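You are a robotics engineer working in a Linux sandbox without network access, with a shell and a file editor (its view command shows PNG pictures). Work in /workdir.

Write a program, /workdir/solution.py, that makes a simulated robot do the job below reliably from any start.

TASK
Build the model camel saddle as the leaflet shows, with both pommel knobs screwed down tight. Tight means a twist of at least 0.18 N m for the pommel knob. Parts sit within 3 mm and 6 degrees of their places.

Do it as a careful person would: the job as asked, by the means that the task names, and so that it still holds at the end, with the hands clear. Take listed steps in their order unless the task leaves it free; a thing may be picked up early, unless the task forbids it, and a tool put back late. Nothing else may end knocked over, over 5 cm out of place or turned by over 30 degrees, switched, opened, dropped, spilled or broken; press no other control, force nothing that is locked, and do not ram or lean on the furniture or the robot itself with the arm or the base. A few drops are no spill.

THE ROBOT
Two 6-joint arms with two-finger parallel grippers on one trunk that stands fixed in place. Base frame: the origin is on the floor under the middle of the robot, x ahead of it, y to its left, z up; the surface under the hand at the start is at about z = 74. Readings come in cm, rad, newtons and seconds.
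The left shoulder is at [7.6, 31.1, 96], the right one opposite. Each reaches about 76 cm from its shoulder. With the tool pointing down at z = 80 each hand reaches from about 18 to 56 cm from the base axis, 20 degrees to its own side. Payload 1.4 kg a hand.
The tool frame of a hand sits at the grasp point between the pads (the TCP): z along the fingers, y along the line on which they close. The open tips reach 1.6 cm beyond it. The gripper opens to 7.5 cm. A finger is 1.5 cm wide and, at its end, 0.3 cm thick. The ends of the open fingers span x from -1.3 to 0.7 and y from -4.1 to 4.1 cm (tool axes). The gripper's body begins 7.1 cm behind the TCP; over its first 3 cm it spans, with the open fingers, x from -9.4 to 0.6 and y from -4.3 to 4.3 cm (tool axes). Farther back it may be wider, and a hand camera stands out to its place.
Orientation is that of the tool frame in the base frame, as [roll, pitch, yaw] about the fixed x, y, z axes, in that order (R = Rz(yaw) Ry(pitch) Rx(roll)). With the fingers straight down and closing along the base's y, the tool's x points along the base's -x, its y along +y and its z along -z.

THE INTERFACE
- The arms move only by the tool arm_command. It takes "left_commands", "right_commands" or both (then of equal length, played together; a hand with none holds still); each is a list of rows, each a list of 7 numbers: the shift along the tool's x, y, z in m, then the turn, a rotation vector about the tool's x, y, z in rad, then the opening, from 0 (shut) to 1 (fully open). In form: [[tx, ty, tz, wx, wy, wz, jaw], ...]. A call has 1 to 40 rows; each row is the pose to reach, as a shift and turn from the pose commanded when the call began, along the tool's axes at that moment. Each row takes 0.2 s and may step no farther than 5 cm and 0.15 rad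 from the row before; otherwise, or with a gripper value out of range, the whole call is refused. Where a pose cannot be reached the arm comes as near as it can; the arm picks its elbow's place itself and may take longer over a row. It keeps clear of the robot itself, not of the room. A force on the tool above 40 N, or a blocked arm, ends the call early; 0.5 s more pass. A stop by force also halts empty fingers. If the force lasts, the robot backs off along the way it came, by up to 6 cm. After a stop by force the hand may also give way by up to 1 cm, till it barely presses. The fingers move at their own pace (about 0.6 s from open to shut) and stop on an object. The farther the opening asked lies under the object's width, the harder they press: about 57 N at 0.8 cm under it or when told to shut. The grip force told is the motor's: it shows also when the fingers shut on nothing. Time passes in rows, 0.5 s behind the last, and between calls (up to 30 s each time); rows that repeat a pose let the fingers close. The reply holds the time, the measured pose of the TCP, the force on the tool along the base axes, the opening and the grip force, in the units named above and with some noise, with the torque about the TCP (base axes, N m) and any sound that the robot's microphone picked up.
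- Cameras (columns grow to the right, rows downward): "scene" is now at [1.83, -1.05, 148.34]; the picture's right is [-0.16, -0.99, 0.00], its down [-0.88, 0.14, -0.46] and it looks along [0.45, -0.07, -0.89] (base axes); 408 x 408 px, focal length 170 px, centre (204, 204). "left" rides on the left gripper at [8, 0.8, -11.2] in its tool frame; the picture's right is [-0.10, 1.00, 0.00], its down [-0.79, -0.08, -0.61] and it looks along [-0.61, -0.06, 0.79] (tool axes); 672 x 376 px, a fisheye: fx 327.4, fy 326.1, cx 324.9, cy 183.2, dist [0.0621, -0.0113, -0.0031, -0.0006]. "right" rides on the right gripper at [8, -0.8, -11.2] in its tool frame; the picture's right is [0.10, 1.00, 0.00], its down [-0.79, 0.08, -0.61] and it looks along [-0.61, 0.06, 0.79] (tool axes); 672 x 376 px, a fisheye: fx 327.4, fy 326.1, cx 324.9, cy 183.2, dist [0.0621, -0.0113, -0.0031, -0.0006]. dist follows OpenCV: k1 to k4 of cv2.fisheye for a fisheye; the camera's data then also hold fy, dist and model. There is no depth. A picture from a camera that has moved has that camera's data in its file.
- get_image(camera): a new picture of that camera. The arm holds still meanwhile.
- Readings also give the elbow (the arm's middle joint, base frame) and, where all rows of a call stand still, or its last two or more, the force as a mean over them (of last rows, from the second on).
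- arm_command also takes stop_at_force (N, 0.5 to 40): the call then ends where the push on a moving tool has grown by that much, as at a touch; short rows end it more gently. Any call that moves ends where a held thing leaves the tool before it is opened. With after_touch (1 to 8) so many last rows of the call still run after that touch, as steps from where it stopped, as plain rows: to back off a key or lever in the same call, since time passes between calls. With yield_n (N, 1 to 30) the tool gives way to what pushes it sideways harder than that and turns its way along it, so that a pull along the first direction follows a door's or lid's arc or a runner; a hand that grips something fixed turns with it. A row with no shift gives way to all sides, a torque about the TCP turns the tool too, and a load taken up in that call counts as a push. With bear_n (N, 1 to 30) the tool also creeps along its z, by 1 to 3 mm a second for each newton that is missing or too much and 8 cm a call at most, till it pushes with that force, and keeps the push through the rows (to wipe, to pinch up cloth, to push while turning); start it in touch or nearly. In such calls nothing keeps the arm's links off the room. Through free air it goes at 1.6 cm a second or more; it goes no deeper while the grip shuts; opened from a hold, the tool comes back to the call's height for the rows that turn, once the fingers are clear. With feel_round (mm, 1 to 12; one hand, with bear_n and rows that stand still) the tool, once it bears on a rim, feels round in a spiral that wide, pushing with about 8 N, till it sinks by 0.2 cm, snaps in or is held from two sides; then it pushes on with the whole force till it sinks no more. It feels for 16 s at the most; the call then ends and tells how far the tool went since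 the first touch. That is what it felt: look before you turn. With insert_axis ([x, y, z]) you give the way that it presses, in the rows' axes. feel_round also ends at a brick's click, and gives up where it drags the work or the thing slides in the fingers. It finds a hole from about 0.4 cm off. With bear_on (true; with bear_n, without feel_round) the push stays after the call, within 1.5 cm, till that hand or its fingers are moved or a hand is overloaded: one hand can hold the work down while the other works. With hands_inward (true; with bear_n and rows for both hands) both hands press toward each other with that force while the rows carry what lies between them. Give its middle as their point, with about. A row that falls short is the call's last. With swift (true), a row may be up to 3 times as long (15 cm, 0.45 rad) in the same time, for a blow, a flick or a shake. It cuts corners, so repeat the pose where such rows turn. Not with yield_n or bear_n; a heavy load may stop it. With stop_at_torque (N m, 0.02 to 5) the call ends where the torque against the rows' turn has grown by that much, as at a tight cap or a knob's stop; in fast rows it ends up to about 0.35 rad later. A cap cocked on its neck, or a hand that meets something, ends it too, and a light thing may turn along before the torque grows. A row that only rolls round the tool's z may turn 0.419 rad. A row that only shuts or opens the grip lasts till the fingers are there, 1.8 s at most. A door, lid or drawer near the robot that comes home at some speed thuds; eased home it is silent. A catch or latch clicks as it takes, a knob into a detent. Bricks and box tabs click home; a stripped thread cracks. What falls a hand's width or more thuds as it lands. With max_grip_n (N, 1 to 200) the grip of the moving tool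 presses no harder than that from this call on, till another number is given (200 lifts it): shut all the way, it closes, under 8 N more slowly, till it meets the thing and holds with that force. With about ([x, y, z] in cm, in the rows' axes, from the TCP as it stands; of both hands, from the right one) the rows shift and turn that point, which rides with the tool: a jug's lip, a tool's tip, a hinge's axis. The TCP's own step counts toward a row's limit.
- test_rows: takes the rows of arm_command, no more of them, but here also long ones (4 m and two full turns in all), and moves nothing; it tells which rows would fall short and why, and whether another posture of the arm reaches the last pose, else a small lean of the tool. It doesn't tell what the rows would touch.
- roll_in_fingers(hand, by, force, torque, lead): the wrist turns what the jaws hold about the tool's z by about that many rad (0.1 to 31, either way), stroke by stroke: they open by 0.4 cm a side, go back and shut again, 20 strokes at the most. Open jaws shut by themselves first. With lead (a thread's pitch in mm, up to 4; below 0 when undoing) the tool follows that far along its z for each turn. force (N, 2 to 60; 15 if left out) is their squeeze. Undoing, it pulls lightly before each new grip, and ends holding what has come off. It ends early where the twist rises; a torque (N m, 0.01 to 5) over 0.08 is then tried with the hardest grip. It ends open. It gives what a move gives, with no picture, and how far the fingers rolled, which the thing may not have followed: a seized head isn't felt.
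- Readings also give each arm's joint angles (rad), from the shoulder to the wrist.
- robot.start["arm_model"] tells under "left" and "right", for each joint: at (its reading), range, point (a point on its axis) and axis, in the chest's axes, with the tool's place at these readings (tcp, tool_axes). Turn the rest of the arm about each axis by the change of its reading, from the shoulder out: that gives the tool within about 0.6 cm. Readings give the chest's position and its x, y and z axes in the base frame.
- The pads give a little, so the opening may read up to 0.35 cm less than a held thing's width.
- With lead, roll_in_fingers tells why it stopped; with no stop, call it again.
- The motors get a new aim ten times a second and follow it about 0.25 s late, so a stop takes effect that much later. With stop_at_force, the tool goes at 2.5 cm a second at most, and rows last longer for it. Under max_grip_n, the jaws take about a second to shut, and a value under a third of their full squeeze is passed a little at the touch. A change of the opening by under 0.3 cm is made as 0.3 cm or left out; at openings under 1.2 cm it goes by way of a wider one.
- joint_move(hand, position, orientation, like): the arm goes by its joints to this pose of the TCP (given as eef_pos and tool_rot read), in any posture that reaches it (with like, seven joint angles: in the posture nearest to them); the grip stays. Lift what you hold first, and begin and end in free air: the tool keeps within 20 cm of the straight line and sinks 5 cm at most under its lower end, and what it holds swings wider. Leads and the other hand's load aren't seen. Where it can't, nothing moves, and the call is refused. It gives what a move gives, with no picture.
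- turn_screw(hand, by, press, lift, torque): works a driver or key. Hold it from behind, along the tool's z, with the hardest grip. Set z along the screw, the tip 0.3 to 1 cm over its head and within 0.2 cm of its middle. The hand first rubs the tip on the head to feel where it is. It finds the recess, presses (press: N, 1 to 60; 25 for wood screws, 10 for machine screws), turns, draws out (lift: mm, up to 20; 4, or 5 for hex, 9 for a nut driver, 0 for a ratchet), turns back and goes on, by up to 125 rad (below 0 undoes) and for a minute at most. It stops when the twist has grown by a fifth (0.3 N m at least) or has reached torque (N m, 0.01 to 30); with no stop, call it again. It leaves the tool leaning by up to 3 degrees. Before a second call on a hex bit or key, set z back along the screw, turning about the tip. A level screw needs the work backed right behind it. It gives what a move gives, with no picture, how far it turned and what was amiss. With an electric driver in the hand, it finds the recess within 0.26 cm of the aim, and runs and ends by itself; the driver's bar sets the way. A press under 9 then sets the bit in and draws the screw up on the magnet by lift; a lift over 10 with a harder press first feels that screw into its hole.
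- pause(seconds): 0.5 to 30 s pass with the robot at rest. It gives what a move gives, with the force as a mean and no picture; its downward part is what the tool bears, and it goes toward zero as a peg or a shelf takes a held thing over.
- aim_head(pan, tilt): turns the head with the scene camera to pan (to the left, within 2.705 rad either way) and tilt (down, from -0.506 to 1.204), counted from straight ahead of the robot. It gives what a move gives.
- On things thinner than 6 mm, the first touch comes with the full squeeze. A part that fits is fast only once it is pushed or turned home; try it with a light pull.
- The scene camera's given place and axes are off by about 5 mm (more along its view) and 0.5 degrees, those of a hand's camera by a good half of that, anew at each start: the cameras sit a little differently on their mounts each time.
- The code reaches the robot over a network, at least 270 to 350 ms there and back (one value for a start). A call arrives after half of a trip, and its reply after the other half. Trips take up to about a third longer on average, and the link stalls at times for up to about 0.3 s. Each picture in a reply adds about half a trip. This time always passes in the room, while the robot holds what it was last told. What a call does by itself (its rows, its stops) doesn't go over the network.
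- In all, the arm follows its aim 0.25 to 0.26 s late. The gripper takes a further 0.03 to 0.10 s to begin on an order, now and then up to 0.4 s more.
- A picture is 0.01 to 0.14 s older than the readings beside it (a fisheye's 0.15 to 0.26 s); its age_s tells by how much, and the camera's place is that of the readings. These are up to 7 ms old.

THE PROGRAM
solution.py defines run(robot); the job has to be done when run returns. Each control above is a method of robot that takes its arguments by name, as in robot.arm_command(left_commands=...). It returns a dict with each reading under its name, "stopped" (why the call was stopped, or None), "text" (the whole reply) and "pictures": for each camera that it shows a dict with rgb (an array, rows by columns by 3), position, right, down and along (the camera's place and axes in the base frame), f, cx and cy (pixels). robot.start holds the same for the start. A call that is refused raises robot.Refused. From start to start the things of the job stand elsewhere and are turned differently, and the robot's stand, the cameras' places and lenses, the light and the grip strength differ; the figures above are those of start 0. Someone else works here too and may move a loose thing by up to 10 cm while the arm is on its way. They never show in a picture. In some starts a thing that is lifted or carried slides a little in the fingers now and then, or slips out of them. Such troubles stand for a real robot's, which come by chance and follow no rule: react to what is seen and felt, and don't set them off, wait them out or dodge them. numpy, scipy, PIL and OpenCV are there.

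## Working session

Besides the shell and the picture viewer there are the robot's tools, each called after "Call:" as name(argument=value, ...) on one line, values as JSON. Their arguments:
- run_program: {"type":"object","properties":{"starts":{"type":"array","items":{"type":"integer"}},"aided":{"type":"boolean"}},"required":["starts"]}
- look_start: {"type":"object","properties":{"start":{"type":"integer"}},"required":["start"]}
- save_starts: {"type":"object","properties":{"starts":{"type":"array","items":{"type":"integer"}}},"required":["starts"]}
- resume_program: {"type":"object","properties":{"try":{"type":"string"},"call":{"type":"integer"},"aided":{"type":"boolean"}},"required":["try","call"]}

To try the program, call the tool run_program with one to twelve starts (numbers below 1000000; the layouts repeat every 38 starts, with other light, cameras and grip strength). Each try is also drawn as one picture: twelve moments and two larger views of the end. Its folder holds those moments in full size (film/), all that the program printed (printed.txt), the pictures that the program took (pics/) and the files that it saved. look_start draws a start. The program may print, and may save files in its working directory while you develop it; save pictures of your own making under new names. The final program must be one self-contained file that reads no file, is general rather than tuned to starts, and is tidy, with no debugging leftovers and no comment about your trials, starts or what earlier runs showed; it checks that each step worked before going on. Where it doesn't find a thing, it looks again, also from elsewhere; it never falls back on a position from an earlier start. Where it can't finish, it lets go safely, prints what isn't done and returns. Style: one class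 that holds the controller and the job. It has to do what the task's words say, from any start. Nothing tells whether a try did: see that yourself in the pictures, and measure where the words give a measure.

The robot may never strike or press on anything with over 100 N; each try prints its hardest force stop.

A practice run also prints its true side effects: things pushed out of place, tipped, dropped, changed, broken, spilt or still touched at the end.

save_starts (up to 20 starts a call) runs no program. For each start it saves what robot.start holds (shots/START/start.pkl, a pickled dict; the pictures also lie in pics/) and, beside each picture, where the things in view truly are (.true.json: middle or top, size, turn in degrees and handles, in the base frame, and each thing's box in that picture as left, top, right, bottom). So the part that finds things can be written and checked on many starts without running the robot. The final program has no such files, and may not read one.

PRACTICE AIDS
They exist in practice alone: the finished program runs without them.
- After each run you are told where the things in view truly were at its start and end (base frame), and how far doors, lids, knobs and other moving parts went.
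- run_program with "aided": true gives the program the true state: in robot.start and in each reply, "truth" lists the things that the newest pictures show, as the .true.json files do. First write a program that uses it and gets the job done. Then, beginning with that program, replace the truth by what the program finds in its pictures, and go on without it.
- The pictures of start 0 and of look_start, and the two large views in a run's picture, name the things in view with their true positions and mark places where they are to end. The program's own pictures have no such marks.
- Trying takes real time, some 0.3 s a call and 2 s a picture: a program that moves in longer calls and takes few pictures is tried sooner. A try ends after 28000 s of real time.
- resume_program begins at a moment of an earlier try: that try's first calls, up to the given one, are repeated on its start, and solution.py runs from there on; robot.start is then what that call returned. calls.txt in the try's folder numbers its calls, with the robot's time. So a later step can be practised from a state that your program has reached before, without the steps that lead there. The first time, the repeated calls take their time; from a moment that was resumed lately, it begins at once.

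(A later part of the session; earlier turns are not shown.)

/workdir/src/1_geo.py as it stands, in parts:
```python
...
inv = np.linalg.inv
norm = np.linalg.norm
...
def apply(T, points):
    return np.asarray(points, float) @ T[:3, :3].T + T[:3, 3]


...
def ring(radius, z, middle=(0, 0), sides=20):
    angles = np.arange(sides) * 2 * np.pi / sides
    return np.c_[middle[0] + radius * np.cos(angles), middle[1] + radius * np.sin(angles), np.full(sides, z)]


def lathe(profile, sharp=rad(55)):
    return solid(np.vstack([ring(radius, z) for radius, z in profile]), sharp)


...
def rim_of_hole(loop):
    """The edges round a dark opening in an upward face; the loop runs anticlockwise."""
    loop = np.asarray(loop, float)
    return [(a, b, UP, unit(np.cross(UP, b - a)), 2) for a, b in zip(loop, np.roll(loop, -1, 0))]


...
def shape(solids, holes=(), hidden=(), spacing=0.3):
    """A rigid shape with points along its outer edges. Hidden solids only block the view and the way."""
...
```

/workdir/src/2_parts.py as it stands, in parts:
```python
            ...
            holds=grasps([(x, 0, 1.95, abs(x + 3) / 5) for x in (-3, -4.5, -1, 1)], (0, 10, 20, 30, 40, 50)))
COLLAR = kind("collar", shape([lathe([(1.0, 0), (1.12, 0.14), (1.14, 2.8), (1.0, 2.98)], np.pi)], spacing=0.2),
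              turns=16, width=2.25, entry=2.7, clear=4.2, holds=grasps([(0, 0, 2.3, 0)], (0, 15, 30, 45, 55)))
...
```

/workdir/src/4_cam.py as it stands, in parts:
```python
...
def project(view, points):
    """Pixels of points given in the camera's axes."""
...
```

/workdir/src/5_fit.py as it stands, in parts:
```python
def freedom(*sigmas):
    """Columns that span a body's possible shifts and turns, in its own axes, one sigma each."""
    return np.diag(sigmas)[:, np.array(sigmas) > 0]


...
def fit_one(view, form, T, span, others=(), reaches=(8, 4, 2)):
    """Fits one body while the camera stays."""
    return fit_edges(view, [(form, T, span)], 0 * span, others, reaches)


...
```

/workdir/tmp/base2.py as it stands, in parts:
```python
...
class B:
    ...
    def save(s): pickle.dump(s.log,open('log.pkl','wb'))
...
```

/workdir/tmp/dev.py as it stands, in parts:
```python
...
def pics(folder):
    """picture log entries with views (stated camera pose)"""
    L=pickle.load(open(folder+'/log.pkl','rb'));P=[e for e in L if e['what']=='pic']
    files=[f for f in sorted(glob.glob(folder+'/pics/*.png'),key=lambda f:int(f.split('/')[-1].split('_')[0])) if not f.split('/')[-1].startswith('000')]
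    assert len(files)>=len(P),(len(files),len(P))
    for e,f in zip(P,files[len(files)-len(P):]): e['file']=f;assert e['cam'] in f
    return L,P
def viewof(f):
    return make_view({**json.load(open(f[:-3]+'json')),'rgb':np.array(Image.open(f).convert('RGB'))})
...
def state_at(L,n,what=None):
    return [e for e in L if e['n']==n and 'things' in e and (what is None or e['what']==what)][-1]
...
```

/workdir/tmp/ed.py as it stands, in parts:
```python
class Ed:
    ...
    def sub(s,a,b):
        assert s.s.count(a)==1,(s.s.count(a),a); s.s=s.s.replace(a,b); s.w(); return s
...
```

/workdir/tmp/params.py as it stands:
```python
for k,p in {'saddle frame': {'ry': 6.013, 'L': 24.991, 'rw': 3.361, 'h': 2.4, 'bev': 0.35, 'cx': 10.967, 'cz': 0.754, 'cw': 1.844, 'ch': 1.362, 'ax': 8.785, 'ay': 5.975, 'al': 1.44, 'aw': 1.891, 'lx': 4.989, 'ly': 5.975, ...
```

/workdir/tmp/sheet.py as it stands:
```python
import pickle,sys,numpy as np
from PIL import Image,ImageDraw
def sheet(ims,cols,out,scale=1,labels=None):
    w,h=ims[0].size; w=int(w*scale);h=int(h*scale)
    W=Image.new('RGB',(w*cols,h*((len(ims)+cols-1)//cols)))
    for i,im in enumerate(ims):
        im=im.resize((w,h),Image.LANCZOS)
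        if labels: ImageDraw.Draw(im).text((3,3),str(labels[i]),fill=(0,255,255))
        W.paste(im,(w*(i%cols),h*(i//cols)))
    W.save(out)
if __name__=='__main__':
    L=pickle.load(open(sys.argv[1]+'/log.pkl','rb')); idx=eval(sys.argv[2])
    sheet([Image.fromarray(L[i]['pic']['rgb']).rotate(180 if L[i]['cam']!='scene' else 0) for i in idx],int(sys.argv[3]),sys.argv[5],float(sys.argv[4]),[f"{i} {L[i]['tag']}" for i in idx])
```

```bash
cd /workdir && cat tmp/devjob.py tmp/aided.py tmp/dev.py tmp/build.py tmp/ed.py; ls runs
```

```text
import pickle, time, traceback
np.set_printoptions(precision=2, suppress=True, linewidth=200)
NAMES = {'saddle frame': FRAME, 'arch rack': ARCH_RACK, 'lattice rack': LATTICE_RACK, 'saddle seat': SEAT, 'pommel collar': COLLAR,
         'pommel knob': KNOB, 'side lattice': LATTICE, 'saddle arch': ARCH, 'leaflet': LEAFLET}
def truthT(t): return pose([t['centre'][0], t['centre'][1], t['foot_top_z'][0]], rz(rad(t['yaw'])))
def six(T): return untwist(T) * [1, 1, 1, 57.3, 57.3, 57.3]
class Tap:
    def __init__(s, robot): s.r = robot; s.n = 0; s.start = robot.start; s.Refused = robot.Refused; s.last = robot.start; s.truth = robot.start.get('truth', [])
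    def __getattr__(s, name):
        def f(**kw):
            r = getattr(s.r, name)(**kw); s.n += 1; s.last = r
            if r.get('truth'): s.truth = r['truth']
            return r
        return f
class Dev(SaddleBuilder):
    def __init__(s, robot):
        s.log = []; s.depth = 0; R = Tap(robot)
        if 'left' not in R.start.get('pictures', {}) or 'right' not in R.start['pictures']:
            R.start = dict(R.pause(seconds=1)); R.start['pictures'] = {}; R.start['truth'] = []
            for c in ('left', 'right', 'scene'):
                r = R.get_image(camera=c); R.start['pictures'].update(r['pictures']); R.start['truth'] += r.get('truth') or []
        super().__init__(R)
    def p(s, *a): print(f'[{s.robot.n}]', *a)
    def snap(s):
        return dict(arms=[dict(vars(a), load=None if a.load is None else s.things.index(a.load)) for a in s.arms],
                    things=[dict(vars(t), tag=None, found=None, kind=t.kind.name, base=None if t.base is None else s.things.index(t.base)) for t in s.things])
    def send(s, arm, path, *a, **o):
        r = super().send(arm, path, *a, **o); poses = [tool_of(arm.side, path[-1])]
        odd = {k: v for k, v in r.items() if v and not k.startswith(('left_', 'right_', 'chest', 'head', 'time', 'text', 'truth', 'pictures')) and 'allow' not in k}
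        s.log.append(dict(n=s.robot.n, what='send', arm=arm.name, goal=poses[-1], read=arm.read, force=r[arm.name + '_contact_force']))
        if VERBOSE > 2 or odd: s.p('  send', arm.name, len(poses), 'miss', six(pose(-poses[-1][:3, 3]) @ arm.read @ pose(R=poses[-1][:3, :3].T)), 'F', r[arm.name + '_contact_force'], 'w', arm.width, odd or '')
        return r
    def picture(s, camera):
        v = super().picture(camera)
        s.log.append(dict(n=s.robot.n, what='pic', cam=camera, truth=s.robot.last.get('truth'), **s.snap())); return v
    def match(s, view, things, search=0.):
        top = not s.depth; s.depth += 1; C = view.T; T0 = [t.T for t in things]; t0 = time.process_time()
        try: super().match(view, things, search)
        finally: s.depth -= 1
        if top:
            s.log.append(dict(n=s.robot.n, what='match', cam=view.T, **s.snap()))
            if VERBOSE > 1 or any(t.seen is False for t in things):
                s.p('  match', view.arm.name[0], 'cam', six(inv(C) @ view.T).round(1), ' '.join(f"{t.kind.name.replace(' ', '')[-7:]}{'' if t.seen else '!!'}:{t.found.share:.2f}/{t.found.worst:.2f}n{t.found.amount:.0f}d{norm((t.T - T)[:3, 3]):.1f}" for t, T in zip(things, T0) if t.seen is not None), f'{time.process_time() - t0:.1f}s')
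    def held_error(s, a):
        """true place of the load less the believed one, in the load's axes, gauge taken from the nearest big thing"""
        s.bodies(); tr = s.robot.last.get('truth') or []; L = a.load
        c = [t for t in tr if NAMES.get(t['name']) is L.kind]
        ref = [(norm((o.T - L.T)[:2, 3]), o.T @ inv(min(truthT(t) @ o.kind.turns, key=lambda A: gap(A, o.T)[1]))) for o in s.standing() if not o.kind.round
               for t in tr if NAMES.get(t['name']) is o.kind and norm((truthT(t) - o.T)[:3, 3]) < 2]
        if not c: return ''
        G = min(ref, key=lambda r: r[0])[1] if ref else np.eye(4)
        t = min(c, key=lambda t: norm((truthT(t) - L.T)[:3, 3])); C = L.kind.form.hull.middle
        return f"true-believed {apply(inv(L.T) @ G, t['centre']) - C} yaw {wrap(t['yaw'] - np.degrees(heading(inv(G) @ L.T)), 180) * (not L.kind.round):.1f} tilt {t['tilt']}/{np.degrees(np.arccos(min(L.T[2, 2], 1))):.1f}"
    def measure_hold(s, view):
        a = view.arm; H = a.hold; K = a.taken
        try: super().measure_hold(view)
        finally:
            f = s.last_fit
            if VERBOSE > 1 or norm((a.hold - H)[:3, 3]) > .15: s.p('  hold', a.load.kind.name, f'{f.share:.2f} {f.worst:.2f} n{f.amount:.0f} c{f.cost:.0f}', six(inv(K) @ a.hold), s.held_error(a))
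            s.log.append(dict(n=s.robot.n, what='hold', cam=view.T, **s.snap()))
    def come_down(s, arm, thing, goal, heights, *a):
        n = s.robot.n; super().come_down(arm, thing, goal, heights, *a); G = raised(goal(), heights[-1]); T = s.tool(arm)
        s.p(' down', (s.robot.n - n) // 2 - len(heights), 'more; miss', T[:3, 3] - G[:3, 3], six(T @ inv(G))[3:], s.held_error(arm) if arm.load else '')
    def pick(s, arm, thing, take):
        s.p('PICK', arm.name, thing.kind.name, thing.T[:3, 3], 'at', take[:3, 3], 'pitch', round(np.degrees(np.arccos(-take[2, 2]))), 'yaw', round(np.degrees(heading(take @ pose(R=DOWN)))))
        super().pick(arm, thing, take); s.p(' picked w', arm.width, 'error', six(s.error_at(arm, arm.read)))
    def set_down(s, arm, target):
        s.p('SET DOWN', target[:3, 3], round(np.degrees(heading(target)))); super().set_down(arm, target)
    def insert(s, arm, base, local):
        s.p('INSERT', arm.load.kind.name, local[:3, 3]); super().insert(arm, base, local); s.show()
    def show(s):
        tr = s.robot.truth; fr = [t for t in tr if t['name'] == 'saddle frame']
        if fr:
            B = inv(truthT(fr[0])); o = ''
            for t in tr:
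                q = apply(B, [*t['centre'][:2], t['foot_top_z'][0]])
                if abs(q[0]) < 12 and abs(q[1]) < 8 and t is not fr[0]: o += f" {t['name'].split()[1]}{q} y{wrap(t['yaw'] - fr[0]['yaw'], 180):.0f} t{t['tilt']}"
            s.p(' truth frame', fr[0]['centre'][:2], fr[0]['yaw'], o)
    def from_truth(s, truth):
        for t in sorted(truth, key=lambda t: t['foot_top_z'][0]):
            if t['name'] in NAMES:
                k = NAMES[t['name']]; T = truthT(t)
                if not any(o.kind is k and norm((o.T - T)[:3, 3]) < 2.5 for o in s.things): s.add(k, T)
        s.frame = next((t for t in s.things if t.kind is FRAME), None)
        for k, slots in STEPS:
            for t in s.things:
                if s.frame and t.kind is k and any(norm((s.frame.T @ q - t.T)[:3, 3]) < 1.5 for q in slots): t.base = s.frame
        for rack, k in ((ARCH_RACK, ARCH), (LATTICE_RACK, LATTICE)):
            parts = [t for t in s.things if t.kind is k and t.base is None]
            r = next((t for t in s.things if t.kind is rack), None)
            if r is None and len(parts) == 2: r = s.add(rack, raised(between(parts[0].T, parts[1].T, .5), -1.1))
            for t in parts: t.base = r
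        s.frame = next((t for t in s.things if t.kind is FRAME), None)
    def build(s):
        try: super().build()
        except Exception as x: s.p("FAILED", repr(x), " < ".join(f"{f.name}:{f.lineno}" for f in traceback.extract_tb(x.__traceback__)[::-1][:7]))
        finally: pickle.dump(s.log, open('log.pkl', 'wb'))
def run(robot): Dev(robot).build()
VERBOSE = True
def survey(s):
    s.from_truth(s.robot.start['truth'])
    for arm in s.arms: s.park(arm)
    s.robot.aim_head(pan=0, tilt=0.95); s.picture('scene'); s.from_truth(s.robot.truth)
    for arm in s.arms:
        for i, (swing, out, pitch) in enumerate(((0.1, 27, 25), (-0.6, 32, 25))):
            R = rz(swing * arm.side)
            s.travel(arm, joints_of(arm.side, pose(shoulder_of(arm.side) + R @ [out, 0, 7], R @ ry(-rad(pitch)) @ DOWN)))
            if i == 0:
                s.calibrate(arm); s.p('mount', six(inv(arm.stated_mount) @ arm.mount)); s.set_jaw(arm, 0)
            v = s.hand_view(arm); s.from_truth(s.robot.truth)
            s.match(v, s.standing(), 4)
        s.park(arm)
Dev.survey = survey
# dev stand-in for re-finding: truth
_look = Dev.look
def look(s, arm, thing, search=0.):
    try: return _look(s, arm, thing, search)
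    except RuntimeError:
        r = s.root(thing); c = [truthT(t) for t in s.robot.truth if NAMES.get(t['name']) is r.kind]
        T = min(c, key=lambda T: norm((T - r.T)[:3, 3])); T = min(T @ r.kind.turns, key=lambda A: gap(A, r.T)[1])
        s.p('MOVED', r.kind.name, six(inv(r.T) @ T)); s.shift(r, T); r.doubt = 1.; s.moved = True
        return _look(s, arm, thing, 2.5)
Dev.look = look
_approach = Dev.approach
def approach(s, arm, thing, goal):
    for _ in range(3):
        s.moved = False; v = _approach(s, arm, thing, goal)
        if not s.moved: return v
Dev.approach = approach
VERBOSE = 1
import pickle,sys,time,json
from PIL import Image
import glob
for f in sorted(glob.glob('/workdir/src/[1-7]_*.py')): exec(compile(open(f).read(),f,'exec'))
sys.path.insert(0,'/workdir/tmp')
from sheet import sheet
np.set_printoptions(precision=2,suppress=True,linewidth=200)
def load(run):
    import glob
    return pickle.load(open(glob.glob(f'/workdir/runs/{run}*')[0]+'/log.pkl','rb'))
def overlay(view,bodies,scale=2,crop=None,others=(),pad=20):
    im=cv2.resize(view.rgb,None,fx=scale,fy=scale,interpolation=cv2.INTER_CUBIC);allp=[]
    for i,(f,T) in enumerate(bodies):
        e=visible_edges(view,f,T,[b for j,b in enumerate(bodies) if j!=i]+list(others),most=5000)
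        for p,s in zip(e.pixels,e.sign):
            q=(p+.5)*scale-.5
            cv2.circle(im,(int(q[0]*16),int(q[1]*16)),14,(0,255,0) if s else (0,200,255),-1,cv2.LINE_AA,4)
        allp.append(e.pixels)
    im=Image.fromarray(im)
    if crop:
        a=np.vstack(allp)
        if len(a):
            c=(a.min(0)+a.max(0))/2*scale; im=im.crop((int(c[0]-crop[0]/2),int(c[1]-crop[1]/2),int(c[0]-crop[0]/2)+crop[0],int(c[1]-crop[1]/2)+crop[1]))
    return im.rotate(180) if view.bend is not None else im
def truthT(t): return pose([t['centre'][0],t['centre'][1],t['foot_top_z'][0]],rz(rad(t['yaw'])))
def toolT(rd,h): return pose(rd[h+'_eef_pos'],Rotation.from_euler('xyz',rd[h+'_tool_rot']).as_matrix())
def zoom(view,u0,v0,w,h,scale):
    # crop of the raw (unrotated) picture with a pixel grid
    im=cv2.resize(view.rgb[v0:v0+h,u0:u0+w],None,fx=scale,fy=scale,interpolation=cv2.INTER_CUBIC)
    im=(255*(im/255.)**.7).astype(np.uint8)
    for u in range((u0//20+1)*20,u0+w,20):
        x=int((u-u0+.5)*scale);cv2.line(im,(x,0),(x,8),(0,255,255));cv2.putText(im,str(u),(x-12,20),0,.4,(0,255,255))
        for v in range((v0//20+1)*20,v0+h,20): cv2.circle(im,(x,int((v-v0+.5)*scale)),1,(0,255,255),-1)
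    for v in range((v0//20+1)*20,v0+h,20):
        y=int((v-v0+.5)*scale);cv2.line(im,(0,y),(8,y),(0,255,255));cv2.putText(im,str(v),(10,y+4),0,.4,(0,255,255))
    return Image.fromarray(im)
def crude_blind(v,h):
    pts=np.array([[0,0],[560,0],[572,90],[520,170],[442,242],[428,242],[436,80],[356,80],[356,50],[278,50],[278,226],[260,228],[148,86],[215,30],[215,0]])
    if h=='left': pts=np.array([[150,0],[117,86],[150,150],[257,244],[270,244],[256,92],[345,84],[345,46],[422,46],[424,230],[438,230],[558,88],[490,20],[490,0]])
    else: pts=pts[1:]
    m=np.zeros((376,672),np.uint8);cv2.fillPoly(m,[np.int32([671,375]-pts)],1)
    v.blind=cv2.dilate(m,np.ones((7,7),np.uint8))>0
def rectify(v,T,xs,ys,ppc=40):
    # picture on the plane z=0 of T
    X,Y=np.meshgrid(np.arange(xs[0],xs[1],1/ppc),np.arange(ys[1],ys[0],-1/ppc))
    px=project(v,apply(inv(v.T)@T,np.dstack([X,Y,0*X]))).astype(np.float32)
    im=cv2.remap(v.rgb,px,None,cv2.INTER_CUBIC);im=(255*(im/255.)**.65).astype(np.uint8)
    for x in range(int(np.ceil(xs[0])),int(xs[1])+1):
        cv2.putText(im,str(x),(int((x-xs[0])*ppc)-4,12),0,.4,(0,255,255))
        for y in range(int(np.ceil(ys[0])),int(ys[1])+1): cv2.circle(im,(int((x-xs[0])*ppc),int((ys[1]-y)*ppc)),1,(0,255,255),-1)
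    for y in range(int(np.ceil(ys[0])),int(ys[1])+1): cv2.putText(im,str(y),(2,int((ys[1]-y)*ppc)+4),0,.4,(0,255,255))
    return Image.fromarray(im)
exec(open('/workdir/tmp/devjob.py').read())
KIND={k.name:k for k in NAMES.values()}
def pics(folder):
    """picture log entries with views (stated camera pose)"""
    L=pickle.load(open(folder+'/log.pkl','rb'));P=[e for e in L if e['what']=='pic']
    files=[f for f in sorted(glob.glob(folder+'/pics/*.png'),key=lambda f:int(f.split('/')[-1].split('_')[0])) if not f.split('/')[-1].startswith('000')]
    assert len(files)>=len(P),(len(files),len(P))
    for e,f in zip(P,files[len(files)-len(P):]): e['file']=f;assert e['cam'] in f
    return L,P
def viewof(f):
    return make_view({**json.load(open(f[:-3]+'json')),'rgb':np.array(Image.open(f).convert('RGB'))})
def alltruth(P):
    out=[]
    for e in P:
        for t in e['truth'] or []:
            if t['name'] in NAMES and not any(o['name']==t['name'] and norm(np.subtract(o['centre'],t['centre']))<1 for o in out): out.append(t)
    return out
def state_at(L,n,what=None):
    return [e for e in L if e['n']==n and 'things' in e and (what is None or e['what']==what)][-1]
def shot(folder,n,scale=1.5,raw=False,gamma=.7,box=None):
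    """overlay of the believed state after the picture of call n"""
    L,P=CACHE.setdefault(folder,None) or CACHE.__setitem__(folder,pics(folder)) or CACHE[folder]
    e=[p for p in P if p['n']<=n][-1];v=viewof(e['file']);s=state_at(L,e['n'])
    if e['cam']!='scene':
        A=s['arms'][e['cam']=='right'];v.T=s['cam'] if not isinstance(s['cam'],str) else v.T;v.blind=hidden_by_hand(v,A['mount'],A['width'])
    v.rgb=(255*(v.rgb/255.)**gamma).astype(np.uint8)
    im=overlay(v,[] if raw else [(KIND[t['kind']].form,t['T']) for t in s['things']],scale)
    return im.crop([int(b*scale) for b in box]) if box else im
CACHE={}
import sys,glob
parts=[open(f).read().rstrip('\n') for f in sorted(glob.glob('/workdir/src/[1-7]_*.py'))]+[open(f'/workdir/tmp/{a}.py').read() for a in sys.argv[1:]]
open('/workdir/solution.py','w').write('\n\n\n'.join(parts)+'\n')
compile(open('/workdir/solution.py').read(),'s','exec')
class Ed:
    def __init__(s,f): s.f='/workdir/'+f; s.s=open(s.f).read()
    def sub(s,a,b):
        assert s.s.count(a)==1,(s.s.count(a),a); s.s=s.s.replace(a,b); s.w(); return s
    def cut(s,a,b,new):
        i=s.s.index(a); j=s.s.index(b,i+1) if b else len(s.s); s.s=s.s[:i]+new+s.s[j:]; s.w(); return s
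    def w(s): open(s.f,'w').write(s.s)
002_start1
004_start0
005_start0
006_start0
007_start0
008_start1
008_start10
008_start11
008_start13
008_start2
008_start3
008_start4
008_start5
008_start6
008_start7
008_start8
008_start9
009_start0
010_start0
011_start0
012_start0
013_start0
014_start0
```

```bash
cd /workdir && tail -8 runs/014_start0/printed.txt; ls runs/014_start0/pics | tail; cat shots/0/pics/000_scene.true.json | head -c 3000
```

```text
                   ~~~~~~~~~~~~~~~~~^^^^^^^^^^^^^^^^^^^^^^^^^^^^^^^
  File "solution.py", line 1035, in come_down
    view = self.look(arm, thing)
  File "solution.py", line 1341, in look
    return _look(s, arm, thing, 2.5)
  File "solution.py", line 882, in look
    raise RuntimeError(f"the {root.kind.name} is not where it was")
RuntimeError: the collar is not where it was
330_right.json
330_right.png
335_left.json
335_left.png
337_left.json
337_left.png
340_left.json
340_left.png
341_left.json
341_left.png
{"time_s": 0.0, "things": [{"name": "saddle frame", "centre": [40.3, 3.3, 75.2], "size": [25.0, 15.2, 2.4], "yaw": 144.0, "tilt": 0, "foot_top_z": [74.0, 76.4], "box": [154, 180, 208, 236]}, {"name": "saddle arch", "centre": [46.4, 27.6, 83.3], "size": [1.8, 14.4, 16.5], "yaw": -88.0, "tilt": 0, "foot_top_z": [75.1, 91.6], "box": [115, 183, 132, 215]}, {"name": "side lattice", "centre": [48.1, -23.7, 78.7], "size": [13.6, 1.3, 7.3], "yaw": -93.0, "tilt": 0, "foot_top_z": [75.1, 82.4], "box": [220, 174, 250, 186]}, {"name": "pommel collar", "centre": [31.1, 32.3, 75.5], "size": [2.3, 2.3, 3.0], "yaw": 114.0, "tilt": 0, "foot_top_z": [74.0, 77.0], "box": [115, 230, 123, 237]}, {"name": "saddle arch", "centre": [46.6, 21.2, 83.3], "size": [1.8, 14.4, 16.5], "yaw": -88.0, "tilt": 0, "foot_top_z": [75.1, 91.6], "box": [131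, 180, 146, 212]}, {"name": "side lattice", "centre": [54.1, -24.0, 78.7], "size": [13.6, 1.3, 7.3], "yaw": -93.0, "tilt": 0, "foot_top_z": [75.1, 82.4], "box": [219, 165, 247, 176]}, {"name": "pommel collar", "centre": [58.8, 34.5, 75.5], "size": [2.3, 2.3, 3.0], "yaw": 44.0, "tilt": 0, "foot_top_z": [74.0, 77.0]}, {"name": "saddle seat", "centre": [33.0, -35.6, 75.3], "size": [21.6, 5.4, 2.7], "yaw": -131.0, "tilt": 0, "foot_top_z": [74.0, 76.7], "box": [243, 195, 288, 223]}, {"name": "pommel knob", "centre": [61.1, -29.1, 75.5], "size": [3.4, 3.4, 3.1], "yaw": 164.0, "tilt": 0, "foot_top_z": [74.0, 77.1]}, {"name": "pommel knob", "centre": [37.9, -17.0, 75.5], "size": [3.4, 3.4, 3.1], "yaw": -143.0, "tilt": 0, "foot_top_z": [74.0, 77.1], "box": [221, 200, 229, 208]}, {"name": "arch rack", "centre": [46.5, 24.4, 75.3], "size": [11.0, 16.0, 2.6], "yaw": -88.0, "tilt": 0, "foot_top_z": [74.0, 76.6], "box": [125, 185, 151, 219]}, {"name": "lattice rack", "centre": [51.1, -23.9, 75.3], "size": [15.0, 10.0, 2.6], "yaw": -93.0, "tilt": 0, "foot_top_z": [74.0, 76.6], "box": [217, 170, 249, 191]}]}
```

View /workdir/start0/pics/000_scene.png

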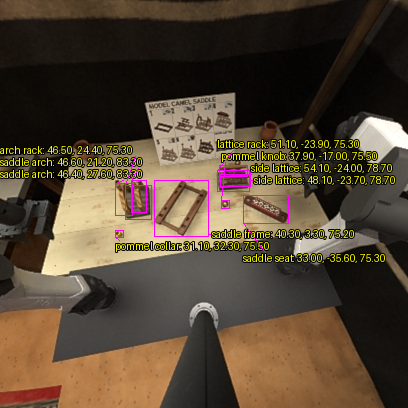

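```bash
cd /workdir && cat > tmp/t.py <<'E'
exec(open('/workdir/tmp/dev.py').read())
F='runs/014_start0'
L,P=pics(F)
ims=[]
for e in P[-4:]:
    v=viewof(e['file']);s=state_at(L,e['n']);A=s['arms'][e['cam']=='right']
    if not isinstance(s['cam'],str): v.T=s['cam']
    cs=[t for t in s['things'] if t['kind']=='collar']; t=min(cs,key=lambda t:norm(t['T'][:3,3]-v.T[:3,3]))
    c=project(v,apply(inv(v.T),t['T'][:3,3]+[0,0,1.5])).astype(int);print(e['n'],c,norm(t['T'][:3,3]-v.T[:3,3]))
    ims.append(Image.fromarray(v.rgb[max(c[1]-50,0):c[1]+50,c[0]-45:c[0]+45]).resize((360,400),Image.BICUBIC).rotate(180))
W=Image.new('RGB',(360*4,400))
for i,m in enumerate(ims): W.paste(m,(360*i,0))
W.save('tmp/v.png')
E
python3 tmp/t.py
```

```text
33 [317  91] 23.562174840761443
35 [322 126] 18.621544071820285
37 [325 132] 17.979315527329955
38 [330 131] 17.96865673670171
```

View /workdir/tmp/v.png

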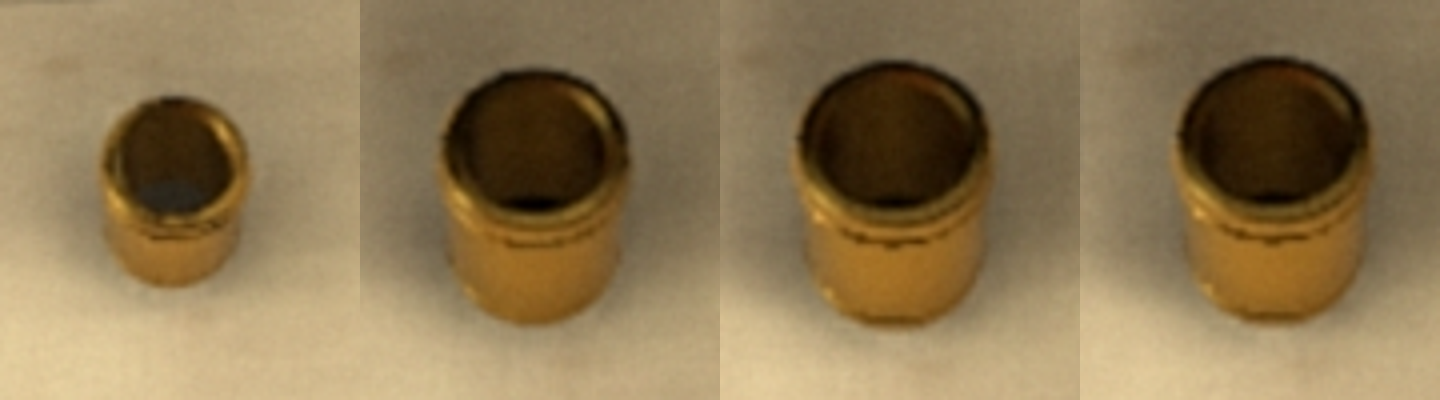

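```bash
cd /workdir && cat tmp/ba2.py; cat > tmp/t.py <<'E'
exec(open('/workdir/tmp/dev.py').read())
F='runs/014_start0'
L,P=pics(F)
cases=[]
for e in P[-4:]:
    v=viewof(e['file']);s=state_at(L,e['n']);A=s['arms'][e['cam']=='right']
    if not isinstance(s['cam'],str): v.T=s['cam']
    cs=[t for t in s['things'] if t['kind']=='collar']; t=min(cs,key=lambda t:norm(t['T'][:3,3]-v.T[:3,3]))
    cases.append((v,t['T']))
import itertools
for G in ([.25,.3,.45],[0,.2,.8],[0,0,1],[-.3,0,1.3]):
  GREY=np.float32(G)
  for r,b,hole in itertools.product((1.14,1.2),(.1,),(0,.86,.92)):
    form=shape([lathe([(r-b,0),(r,b),(r,3-b),(r-b,3)],np.pi)],rim_of_hole(ring(hole,3)) if hole else (),spacing=.2)
    o=[]
    for v,T in cases:
        f=fit_one(v,form,T,freedom(.5,.5,.0,0,0,0));o.append((f.share,f.worst))
    print(G,r,b,hole,np.ravel(o))
E
python3 tmp/t.py
```

```text
exec(open('tmp/dev.py').read())
exec(open('tmp/models0.py').read());exec(open('tmp/params.py').read());exec(open('tmp/ba.py').read())
def lattice_shape(p):
    S=[box([0,0,p['top']-p['th']/2],[p['L'],p['tw'],p['th']],p['bev']),box([0,0,1.5+p['bh']/2],[p['bL'],p['bw'],p['bh']])]
    for s in(-1,1):
        for t in(-1,1): S.append(rod([s*p['sx']-t*p['dx'],t*p['sy'],p['z0']],[s*p['sx']+t*p['dx'],t*p['sy'],p['z1']],p['sr']))
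    return shape(S)
KINDS['side lattice'][1].update(bev=.1,top=7.28,th=1.2,L=13.58,tw=1.32);KINDS['side lattice']=(lattice_shape,KINDS['side lattice'][1])
def gather(dirs,step):
    views=[];objs={};seen=[]
    for d in dirs:
        L,P=pics(d)
        for e in [p for p in P if p['cam']!='scene'][3::step]:
            s=state_at(L,e['n'])
            if isinstance(s['cam'],str): continue
            v=viewof(e['file']);A=s['arms'][e['cam']=='right'];v.T=s['cam'];v.blind=hidden_by_hand(v,A['mount'],A['width']);ks=[];O={}
            for t in e['truth']:
                if t['name'] in KINDS:
                    T=truthT(t);h=T[2,3]-TABLE;held=A['load'] is not None and NAMES[t['name']].name==s['things'][A['load']]['kind'] and norm((T-s['things'][A['load']]['T'])[:3,3])<2
                    if t['tilt']>1: ks=None;break
                    if held: T[2,3]=np.mean(t['foot_top_z'])-{'side lattice':3.65,'saddle arch':8.25,'saddle frame':1.2,'saddle seat':1.35,'pommel collar':1.5,'pommel knob':1.5}[t['name']]
                    k=(d,t['name'],*t['centre'],t['yaw'],e['n']*held);ks.append(k);O[k]=[t['name'],T,np.array([.04,.04,.03*held+.01*(h>.5),.008*held,.008*held,.005])]
            if ks:
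                S=freedom(1,1,1,.03,.03,.03);f=fit_edges(v,[(NAMES[O[k][0]].form,O[k][1],0*S) for k in ks],S,reaches=(12,6,3,2));v.T=f.camera
                if f.share>.55:
                    views.append(v);seen.append(ks)
                    for k in ks: objs.setdefault(k,O[k])
    return views,objs,seen
views,objs,seen=gather(sys.argv[2:],int(sys.argv[1]));print(len(views),len(objs))
bundle(KINDS,views,objs,seen,(3,2,2,2,2),psig=.08)
[0.25, 0.3, 0.45] 1.14 0.1 0 [0.7  0.63 0.62 0.55 0.6  0.53 0.6  0.55]
[0.25, 0.3, 0.45] 1.14 0.1 0.86 [0.61 0.6  0.54 0.53 0.51 0.49 0.51 0.5 ]
[0.25, 0.3, 0.45] 1.14 0.1 0.92 [0.61 0.57 0.55 0.5  0.54 0.49 0.54 0.51]
[0.25, 0.3, 0.45] 1.2 0.1 0 [0.73 0.65 0.63 0.5  0.61 0.46 0.64 0.49]
[0.25, 0.3, 0.45] 1.2 0.1 0.86 [0.65 0.62 0.57 0.49 0.53 0.46 0.54 0.46]
[0.25, 0.3, 0.45] 1.2 0.1 0.92 [0.63 0.6  0.57 0.47 0.56 0.48 0.58 0.49]
[0, 0.2, 0.8] 1.14 0.1 0 [0.71 0.65 0.64 0.59 0.62 0.56 0.6  0.56]
[0, 0.2, 0.8] 1.14 0.1 0.86 [0.62 0.6  0.57 0.56 0.53 0.51 0.52 0.51]
[0, 0.2, 0.8] 1.14 0.1 0.92 [0.61 0.58 0.57 0.54 0.56 0.52 0.55 0.52]
[0, 0.2, 0.8] 1.2 0.1 0 [0.73 0.64 0.63 0.49 0.61 0.46 0.64 0.49]
[0, 0.2, 0.8] 1.2 0.1 0.86 [0.64 0.61 0.57 0.49 0.53 0.45 0.54 0.46]
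[0, 0.2, 0.8] 1.2 0.1 0.92 [0.63 0.59 0.57 0.47 0.56 0.47 0.58 0.49]
[0, 0, 1] 1.14 0.1 0 [0.71 0.65 0.64 0.6  0.62 0.56 0.61 0.56]
[0, 0, 1] 1.14 0.1 0.86 [0.62 0.6  0.57 0.57 0.53 0.52 0.53 0.51]
[0, 0, 1] 1.14 0.1 0.92 [0.61 0.58 0.59 0.54 0.56 0.52 0.56 0.53]
[0, 0, 1] 1.2 0.1 0 [0.72 0.64 0.62 0.48 0.61 0.46 0.63 0.48]
[0, 0, 1] 1.2 0.1 0.86 [0.64 0.62 0.57 0.49 0.52 0.44 0.54 0.46]
[0, 0, 1] 1.2 0.1 0.92 [0.63 0.59 0.59 0.48 0.57 0.47 0.59 0.49]
[-0.3, 0, 1.3] 1.14 0.1 0 [0.71 0.65 0.65 0.6  0.62 0.56 0.61 0.57]
[-0.3, 0, 1.3] 1.14 0.1 0.86 [0.6  0.58 0.59 0.58 0.54 0.52 0.53 0.52]
[-0.3, 0, 1.3] 1.14 0.1 0.92 [0.58 0.54 0.61 0.55 0.58 0.53 0.59 0.54]
[-0.3, 0, 1.3] 1.2 0.1 0 [0.72 0.63 0.62 0.48 0.61 0.46 0.63 0.48]
[-0.3, 0, 1.3] 1.2 0.1 0.86 [0.62 0.6  0.57 0.49 0.54 0.45 0.56 0.47]
[-0.3, 0, 1.3] 1.2 0.1 0.92 [0.59 0.56 0.6  0.48 0.58 0.47 0.61 0.5 ]
```

```bash
cd /workdir && python3 - <<'E'
exec(open('tmp/ed.py').read())
Ed('src/2_parts.py').sub("[(1.0, 0), (1.12, 0.14), (1.14, 2.8), (1.0, 2.98)]","[(1.05, 0), (1.14, 0.1), (1.16, 2.88), (1.06, 3.0)]")
Ed('src/4_cam.py').sub("[0.25, 0.3, 0.45]","[0.1, 0.25, 0.65]")
E
python3 tmp/build.py devjob aided
```

```text
(no output)
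```

Call:
resume_program(try="013_start0", call=260, aided=true)

```text
start 0: the program ran to its end; ended at 1274 s after 230 calls; force stops 0; side effects: none; picture: runs/015_start0/film.png
truly, at the start (base frame, cm): saddle frame middle [40.3, 3.3, 75.2], turned 144.0 degrees; saddle arch middle [46.4, 27.6, 83.3], turned -88.0 degrees; side lattice middle [48.1, -23.7, 78.7], turned -93.0 degrees; pommel collar middle [31.1, 32.3, 75.5], turned 114.0 degrees; saddle arch middle [46.6, 21.2, 83.3], turned -88.0 degrees; side lattice middle [54.1, -24.0, 78.7], turned -93.0 degrees; pommel collar middle [58.8, 34.5, 75.5], turned 44.0 degrees; saddle seat middle [33.0, -35.6, 75.3], turned -131.0 degrees; pommel knob middle [61.1, -29.1, 75.5], turned 164.0 degrees; pommel knob middle [37.9, -17.0, 75.5], turned -143.0 degrees; arch rack middle [46.5, 24.4, 75.3], turned -88.0 degrees; lattice rack middle [51.1, -23.9, 75.3], turned -93.0 degrees
truly, at the end (base frame, cm): saddle frame middle [30.1, 3.0, 75.2], turned 89.0 degrees; saddle arch middle [30.2, 11.8, 83.1], turned 89.0 degrees; side lattice middle [24.1, 3.0, 78.6], turned -91.0 degrees; pommel collar middle [30.2, 11.7, 88.9], turned 20.0 degrees; saddle arch middle [29.9, -5.8, 83.2], turned -91.0 degrees; side lattice middle [36.1, 2.8, 78.6], turned -91.0 degrees; pommel collar middle [29.8, -5.8, 88.9], turned -26.0 degrees; saddle seat middle [30.0, 3.0, 87.6], turned -91.0 degrees; pommel knob middle [30.2, 11.8, 92.5], turned -72.0 degrees; pommel knob middle [29.9, -5.8, 92.5], turned 127.0 degrees
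1.573, -2.054]
left_elbow: [9.32, 27.0, 122.31]
right_eef_pos: [17.0, -59.28, 100.27]
right_tool_rot: [3.134, 0.204, 1.946]
right_contact_force: [0.5, -1.5, -0.3]
right_mean force: [0.59, -0.6, 0.25]
right_torque: [0.0, 0.01, 0.02]
right_width: 5.72
right_grip_force: 0.1
right_joint angles: [-1.215, 0.138, 0.0, 1.571, 1.229, 1.56, -0.019]
right_elbow: [8.0, -35.31, 122.1]
chest position: [0.01, 0.01, 96.0]
chest axes: [[1.0, 0.0, 0.0], [0.0, 1.0, 0.0], [0.0, 0.0, 1.0]]
head pan, tilt: [0.0, 0.951]
fingers rolled: 3.194
strokes: 5
time_s: 1191.0
left_eef_pos: [30.2, 12.82, 92.02]
left_tool_rot: [-3.087, -0.044, 1.452]
left_contact_force: [0.2, -0.4, 0.5]
left_mean force: [0.34, -0.22, 0.33]
left_torque: [-0.01, -0.04, 0.01]
left_width: 7.49
left_grip_force: 0.0
left_joint angles: [0.74, 0.272, 0.0, 1.763, 1.176, 1.574, -0.948]
left_elbow: [12.72, 23.9, 121.42]
right_eef_pos: [17.0, -59.28, 100.27]
right_tool_rot: [3.134, 0.204, 1.946]
right_contact_force: [0.1, -0.7, -0.1]
right_mean force: [0.47, -0.73, 0.27]
right_torque: [0.03, -0.04, 0.02]
right_width: 5.72
right_grip_force: 0.1
right_joint angles: [-1.215, 0.138, 0.0, 1.571, 1.229, 1.56, -0.019]
right_elbow: [8.0, -35.31, 122.1]
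chest position: [0.01, 0.01, 96.0]
chest axes: [[1.0, 0.0, 0.0], [0.0, 1.0, 0.0], [0.0, 0.0, 1.0]]
head pan, tilt: [0.0, 0.951]
fingers rolled: 0.052
strokes: 3
time_s: 1254.8
left_eef_pos: [30.59, 12.63, 91.19]
left_tool_rot: [-3.056, -0.006, 0.82]
left_contact_force: [0.9, -1.1, -1.1]
left_mean force: [1.21, -0.71, 0.07]
left_torque: [0.03, -0.03, 0.02]
left_width: 7.46
left_grip_force: 0.1
left_joint angles: [0.763, 0.213, 0.0, 1.866, 1.148, 1.574, -1.557]
left_elbow: [11.49, 24.81, 121.78]
right_eef_pos: [16.99, -59.28, 100.27]
right_tool_rot: [3.134, 0.204, 1.946]
right_contact_force: [0.3, -0.4, 0.1]
right_mean force: [0.33, -0.78, 0.16]
right_torque: [-0.03, 0.0, 0.0]
right_width: 5.72
right_grip_force: 0.0
right_joint angles: [-1.215, 0.138, 0.0, 1.571, 1.229, 1.56, -0.019]
right_elbow: [8.0, -35.31, 122.1]
chest position: [0.01, 0.01, 96.0]
chest axes: [[1.0, 0.0, 0.0], [0.0, 1.0, 0.0], [0.0, 0.0, 1.0]]
head pan, tilt: [0.0, 0.951]
fingers rolled: 2.129
strokes: 3
[227]  truth frame [30.1, 3.0] 89.0  arch[8.8  0.05 0.9 ] y0 t0 lattice[-0.1  6.   0.9] y0 t0 collar[ 8.7   0.05 13.4 ] y-69 t0 arch[-8.8   0.05  0.9 ] y0 t0 lattice[-0.1 -6.   0.9] y0 t0 collar[-8.8   0.15 13.4 ] y65 t0 seat[-0.   0.1 12.2] y0 t0 knob[ 8.8   0.05 16.9 ] y19 t0 knob[-8.8   0.05 16.9 ] y38 t0
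```

```bash
cd /workdir && grep -v -E '^(left_|right_|chest|head)' runs/015_start0/printed.txt | cut -c1-260; grep -n roll runs/015_start0/calls.txt | cut -c1-200
```

```text
[13] mount [-0.06  0.26 -0.01 -0.17 -0.02  0.09]
[15]   match l cam [ 0.3 -0.6 -0.3 -3.4 -1.1  1.3] frame:0.75/0.66n80d0.2 collar!!:0.38/0.04n16d0.0 knob:0.85/0.80n15d0.2 rchrack:0.83/0.82n54d0.1 0.2s
[24] mount [ 0.17 -0.15  0.01  0.09  0.21 -0.03]
[30] PICK left collar [31.   31.92 74.  ] at [0.  0.  2.3] pitch 0 yaw -113
[45]  down 1 more; miss [-0.07  0.03 -0.22] [ 0.22  0.2  -0.08] 
[48]  picked w 2.21 error [-0.26 -0.02  0.4   0.77 -3.38  1.42]
[48] INSERT collar [ 0.   0.  12.3]
[52]   hold collar 0.68 0.51 n14 c0 [-0.06 -0.16 -0.15 -0.02  0.    0.  ] true-believed [-0.06  0.09  0.11] yaw -0.0 tilt 1/0.2
[62]  down 1 more; miss [ 0.07  0.05 -0.11] [-0.01 -0.12  0.2 ] true-believed [-0.02  0.18  0.21] yaw 0.0 tilt 0/0.1
[69]  truth frame [30.1, 3.0] 89.0  arch[ 8.8  -0.05  0.9 ] y0 t0 lattice[-0.1  5.9  0.9] y0 t0 collar[ 8.8  -0.05 13.4 ] y-68 t0 arch[-8.9  -0.16  0.9 ] y0 t0 lattice[ 0.  -6.   0.9] y0 t0 seat[-0.1 -0.1 12.2] y0 t0
[69] PICK left collar [58.68 34.32 74.  ] at [0.  0.  2.3] pitch 30 yaw -45
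[85]  down 1 more; miss [ 0.01 -0.1  -0.09] [ 0.31  0.03 -0.06] 
[89]  picked w 2.21 error [-0.27  0.15 -0.24  0.31 -3.22  1.82]
[89] INSERT collar [ 0.   0.  12.3]
[102]  down 0 more; miss [ 0.    0.02 -0.24] [-0.07  0.08 -0.03] true-believed [ 0.13 -0.09  0.04] yaw -0.0 tilt 0/0.1
[109]  truth frame [30.1, 3.0] 89.0  arch[ 8.8  -0.05  0.9 ] y0 t0 lattice[-0.1  5.9  0.9] y0 t0 collar[ 8.8  -0.05 13.4 ] y-67 t0 arch[-8.9  -0.16  0.9 ] y0 t0 lattice[-0.1 -6.   0.9] y0 t0 collar[-8.9  -0.16 13.4 ] y67 t0 seat[-0.1 -0.1 12.2] y0 t0
[109] PICK right knob [ 37.97 -17.    74.  ] at [0.  0.  2.3] pitch 0 yaw 158
[127]  down 1 more; miss [ 0.04  0.01 -0.07] [ 0.16 -0.15  0.03] 
[130]   hold knob 0.77 0.74 n30 c0 [ 0.11 -0.04  0.19  0.03  0.05 -0.  ] true-believed [-0.4  -0.   -0.21] yaw -0.0 tilt 0/0.1
[130]  picked w 3.25 error [-0.07  0.08 -0.15 -0.65 -1.8  -0.94]
[130] INSERT knob [ 0.   0.  15.3]
[143]  down 0 more; miss [0.02 0.02 0.04] [-0.01 -0.16  0.19] true-believed [-0.06  0.05 -0.11] yaw -0.0 tilt 0/0.2
time_s: 785.6
fingers rolled: 3.7
strokes: 5
time_s: 857.0
fingers rolled: 0.052
strokes: 3
time_s: 930.7
fingers rolled: 0.052
strokes: 3
[154]  truth frame [30.1, 3.0] 89.0  arch[ 8.7  -0.05  0.9 ] y0 t0 lattice[-0.1  6.   0.9] y0 t0 collar[ 8.7  -0.05 13.4 ] y-68 t0 arch[-8.9   0.04  0.9 ] y0 t0 lattice[-0.1 -6.   0.9] y0 t0 collar[-8.9   0.14 13.4 ] y65 t0 seat[-0.1 -0.  12.2] y-1 t0 knob[-8.
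[154] PICK right knob [ 61.36 -29.11  74.  ] at [0.  0.  2.3] pitch 30 yaw -158
[170]  down 1 more; miss [-0.01  0.06 -0.2 ] [ 0.    0.12 -0.02] 
[173]  picked w 3.22 error [-0.21 -0.13 -0.25 -0.75 -1.71 -1.03]
[173] SET DOWN [44. -4. 74.] -112
[181] PICK left knob [44.15 -3.7  74.  ] at [0.  0.  2.3] pitch 0 yaw 180
[197]  down 0 more; miss [-0.11  0.   -0.18] [ 0.16  0.22 -0.02] 
[201]  picked w 3.3 error [0.65 0.04 0.43 2.91 1.18 1.39]
[201] INSERT knob [ 0.   0.  15.3]
[215]  down 1 more; miss [-0.07  0.02 -0.17] [ 0.13  0.17 -0.08] true-believed [-0.09  0.17 -0.1 ] yaw 0.0 tilt 1/0.2
time_s: 1121.9
fingers rolled: 3.194
strokes: 5
time_s: 1191.0
fingers rolled: 0.052
strokes: 3
time_s: 1254.8
fingers rolled: 2.129
strokes: 3
[227]  truth frame [30.1, 3.0] 89.0  arch[8.8  0.05 0.9 ] y0 t0 lattice[-0.1  6.   0.9] y0 t0 collar[ 8.7   0.05 13.4 ] y-69 t0 arch[-8.8   0.05  0.9 ] y0 t0 lattice[-0.1 -6.   0.9] y0 t0 collar[-8.8   0.15 13.4 ] y65 t0 seat[-0.   0.1 12.2] y0 t0 knob[ 8.8   
406:406 785.6 s roll_in_fingers
408:408 857.0 s roll_in_fingers
410:410 930.7 s roll_in_fingers
478:478 1121.9 s roll_in_fingers
480:480 1191.0 s roll_in_fingers
482:482 1254.8 s roll_in_fingers
```

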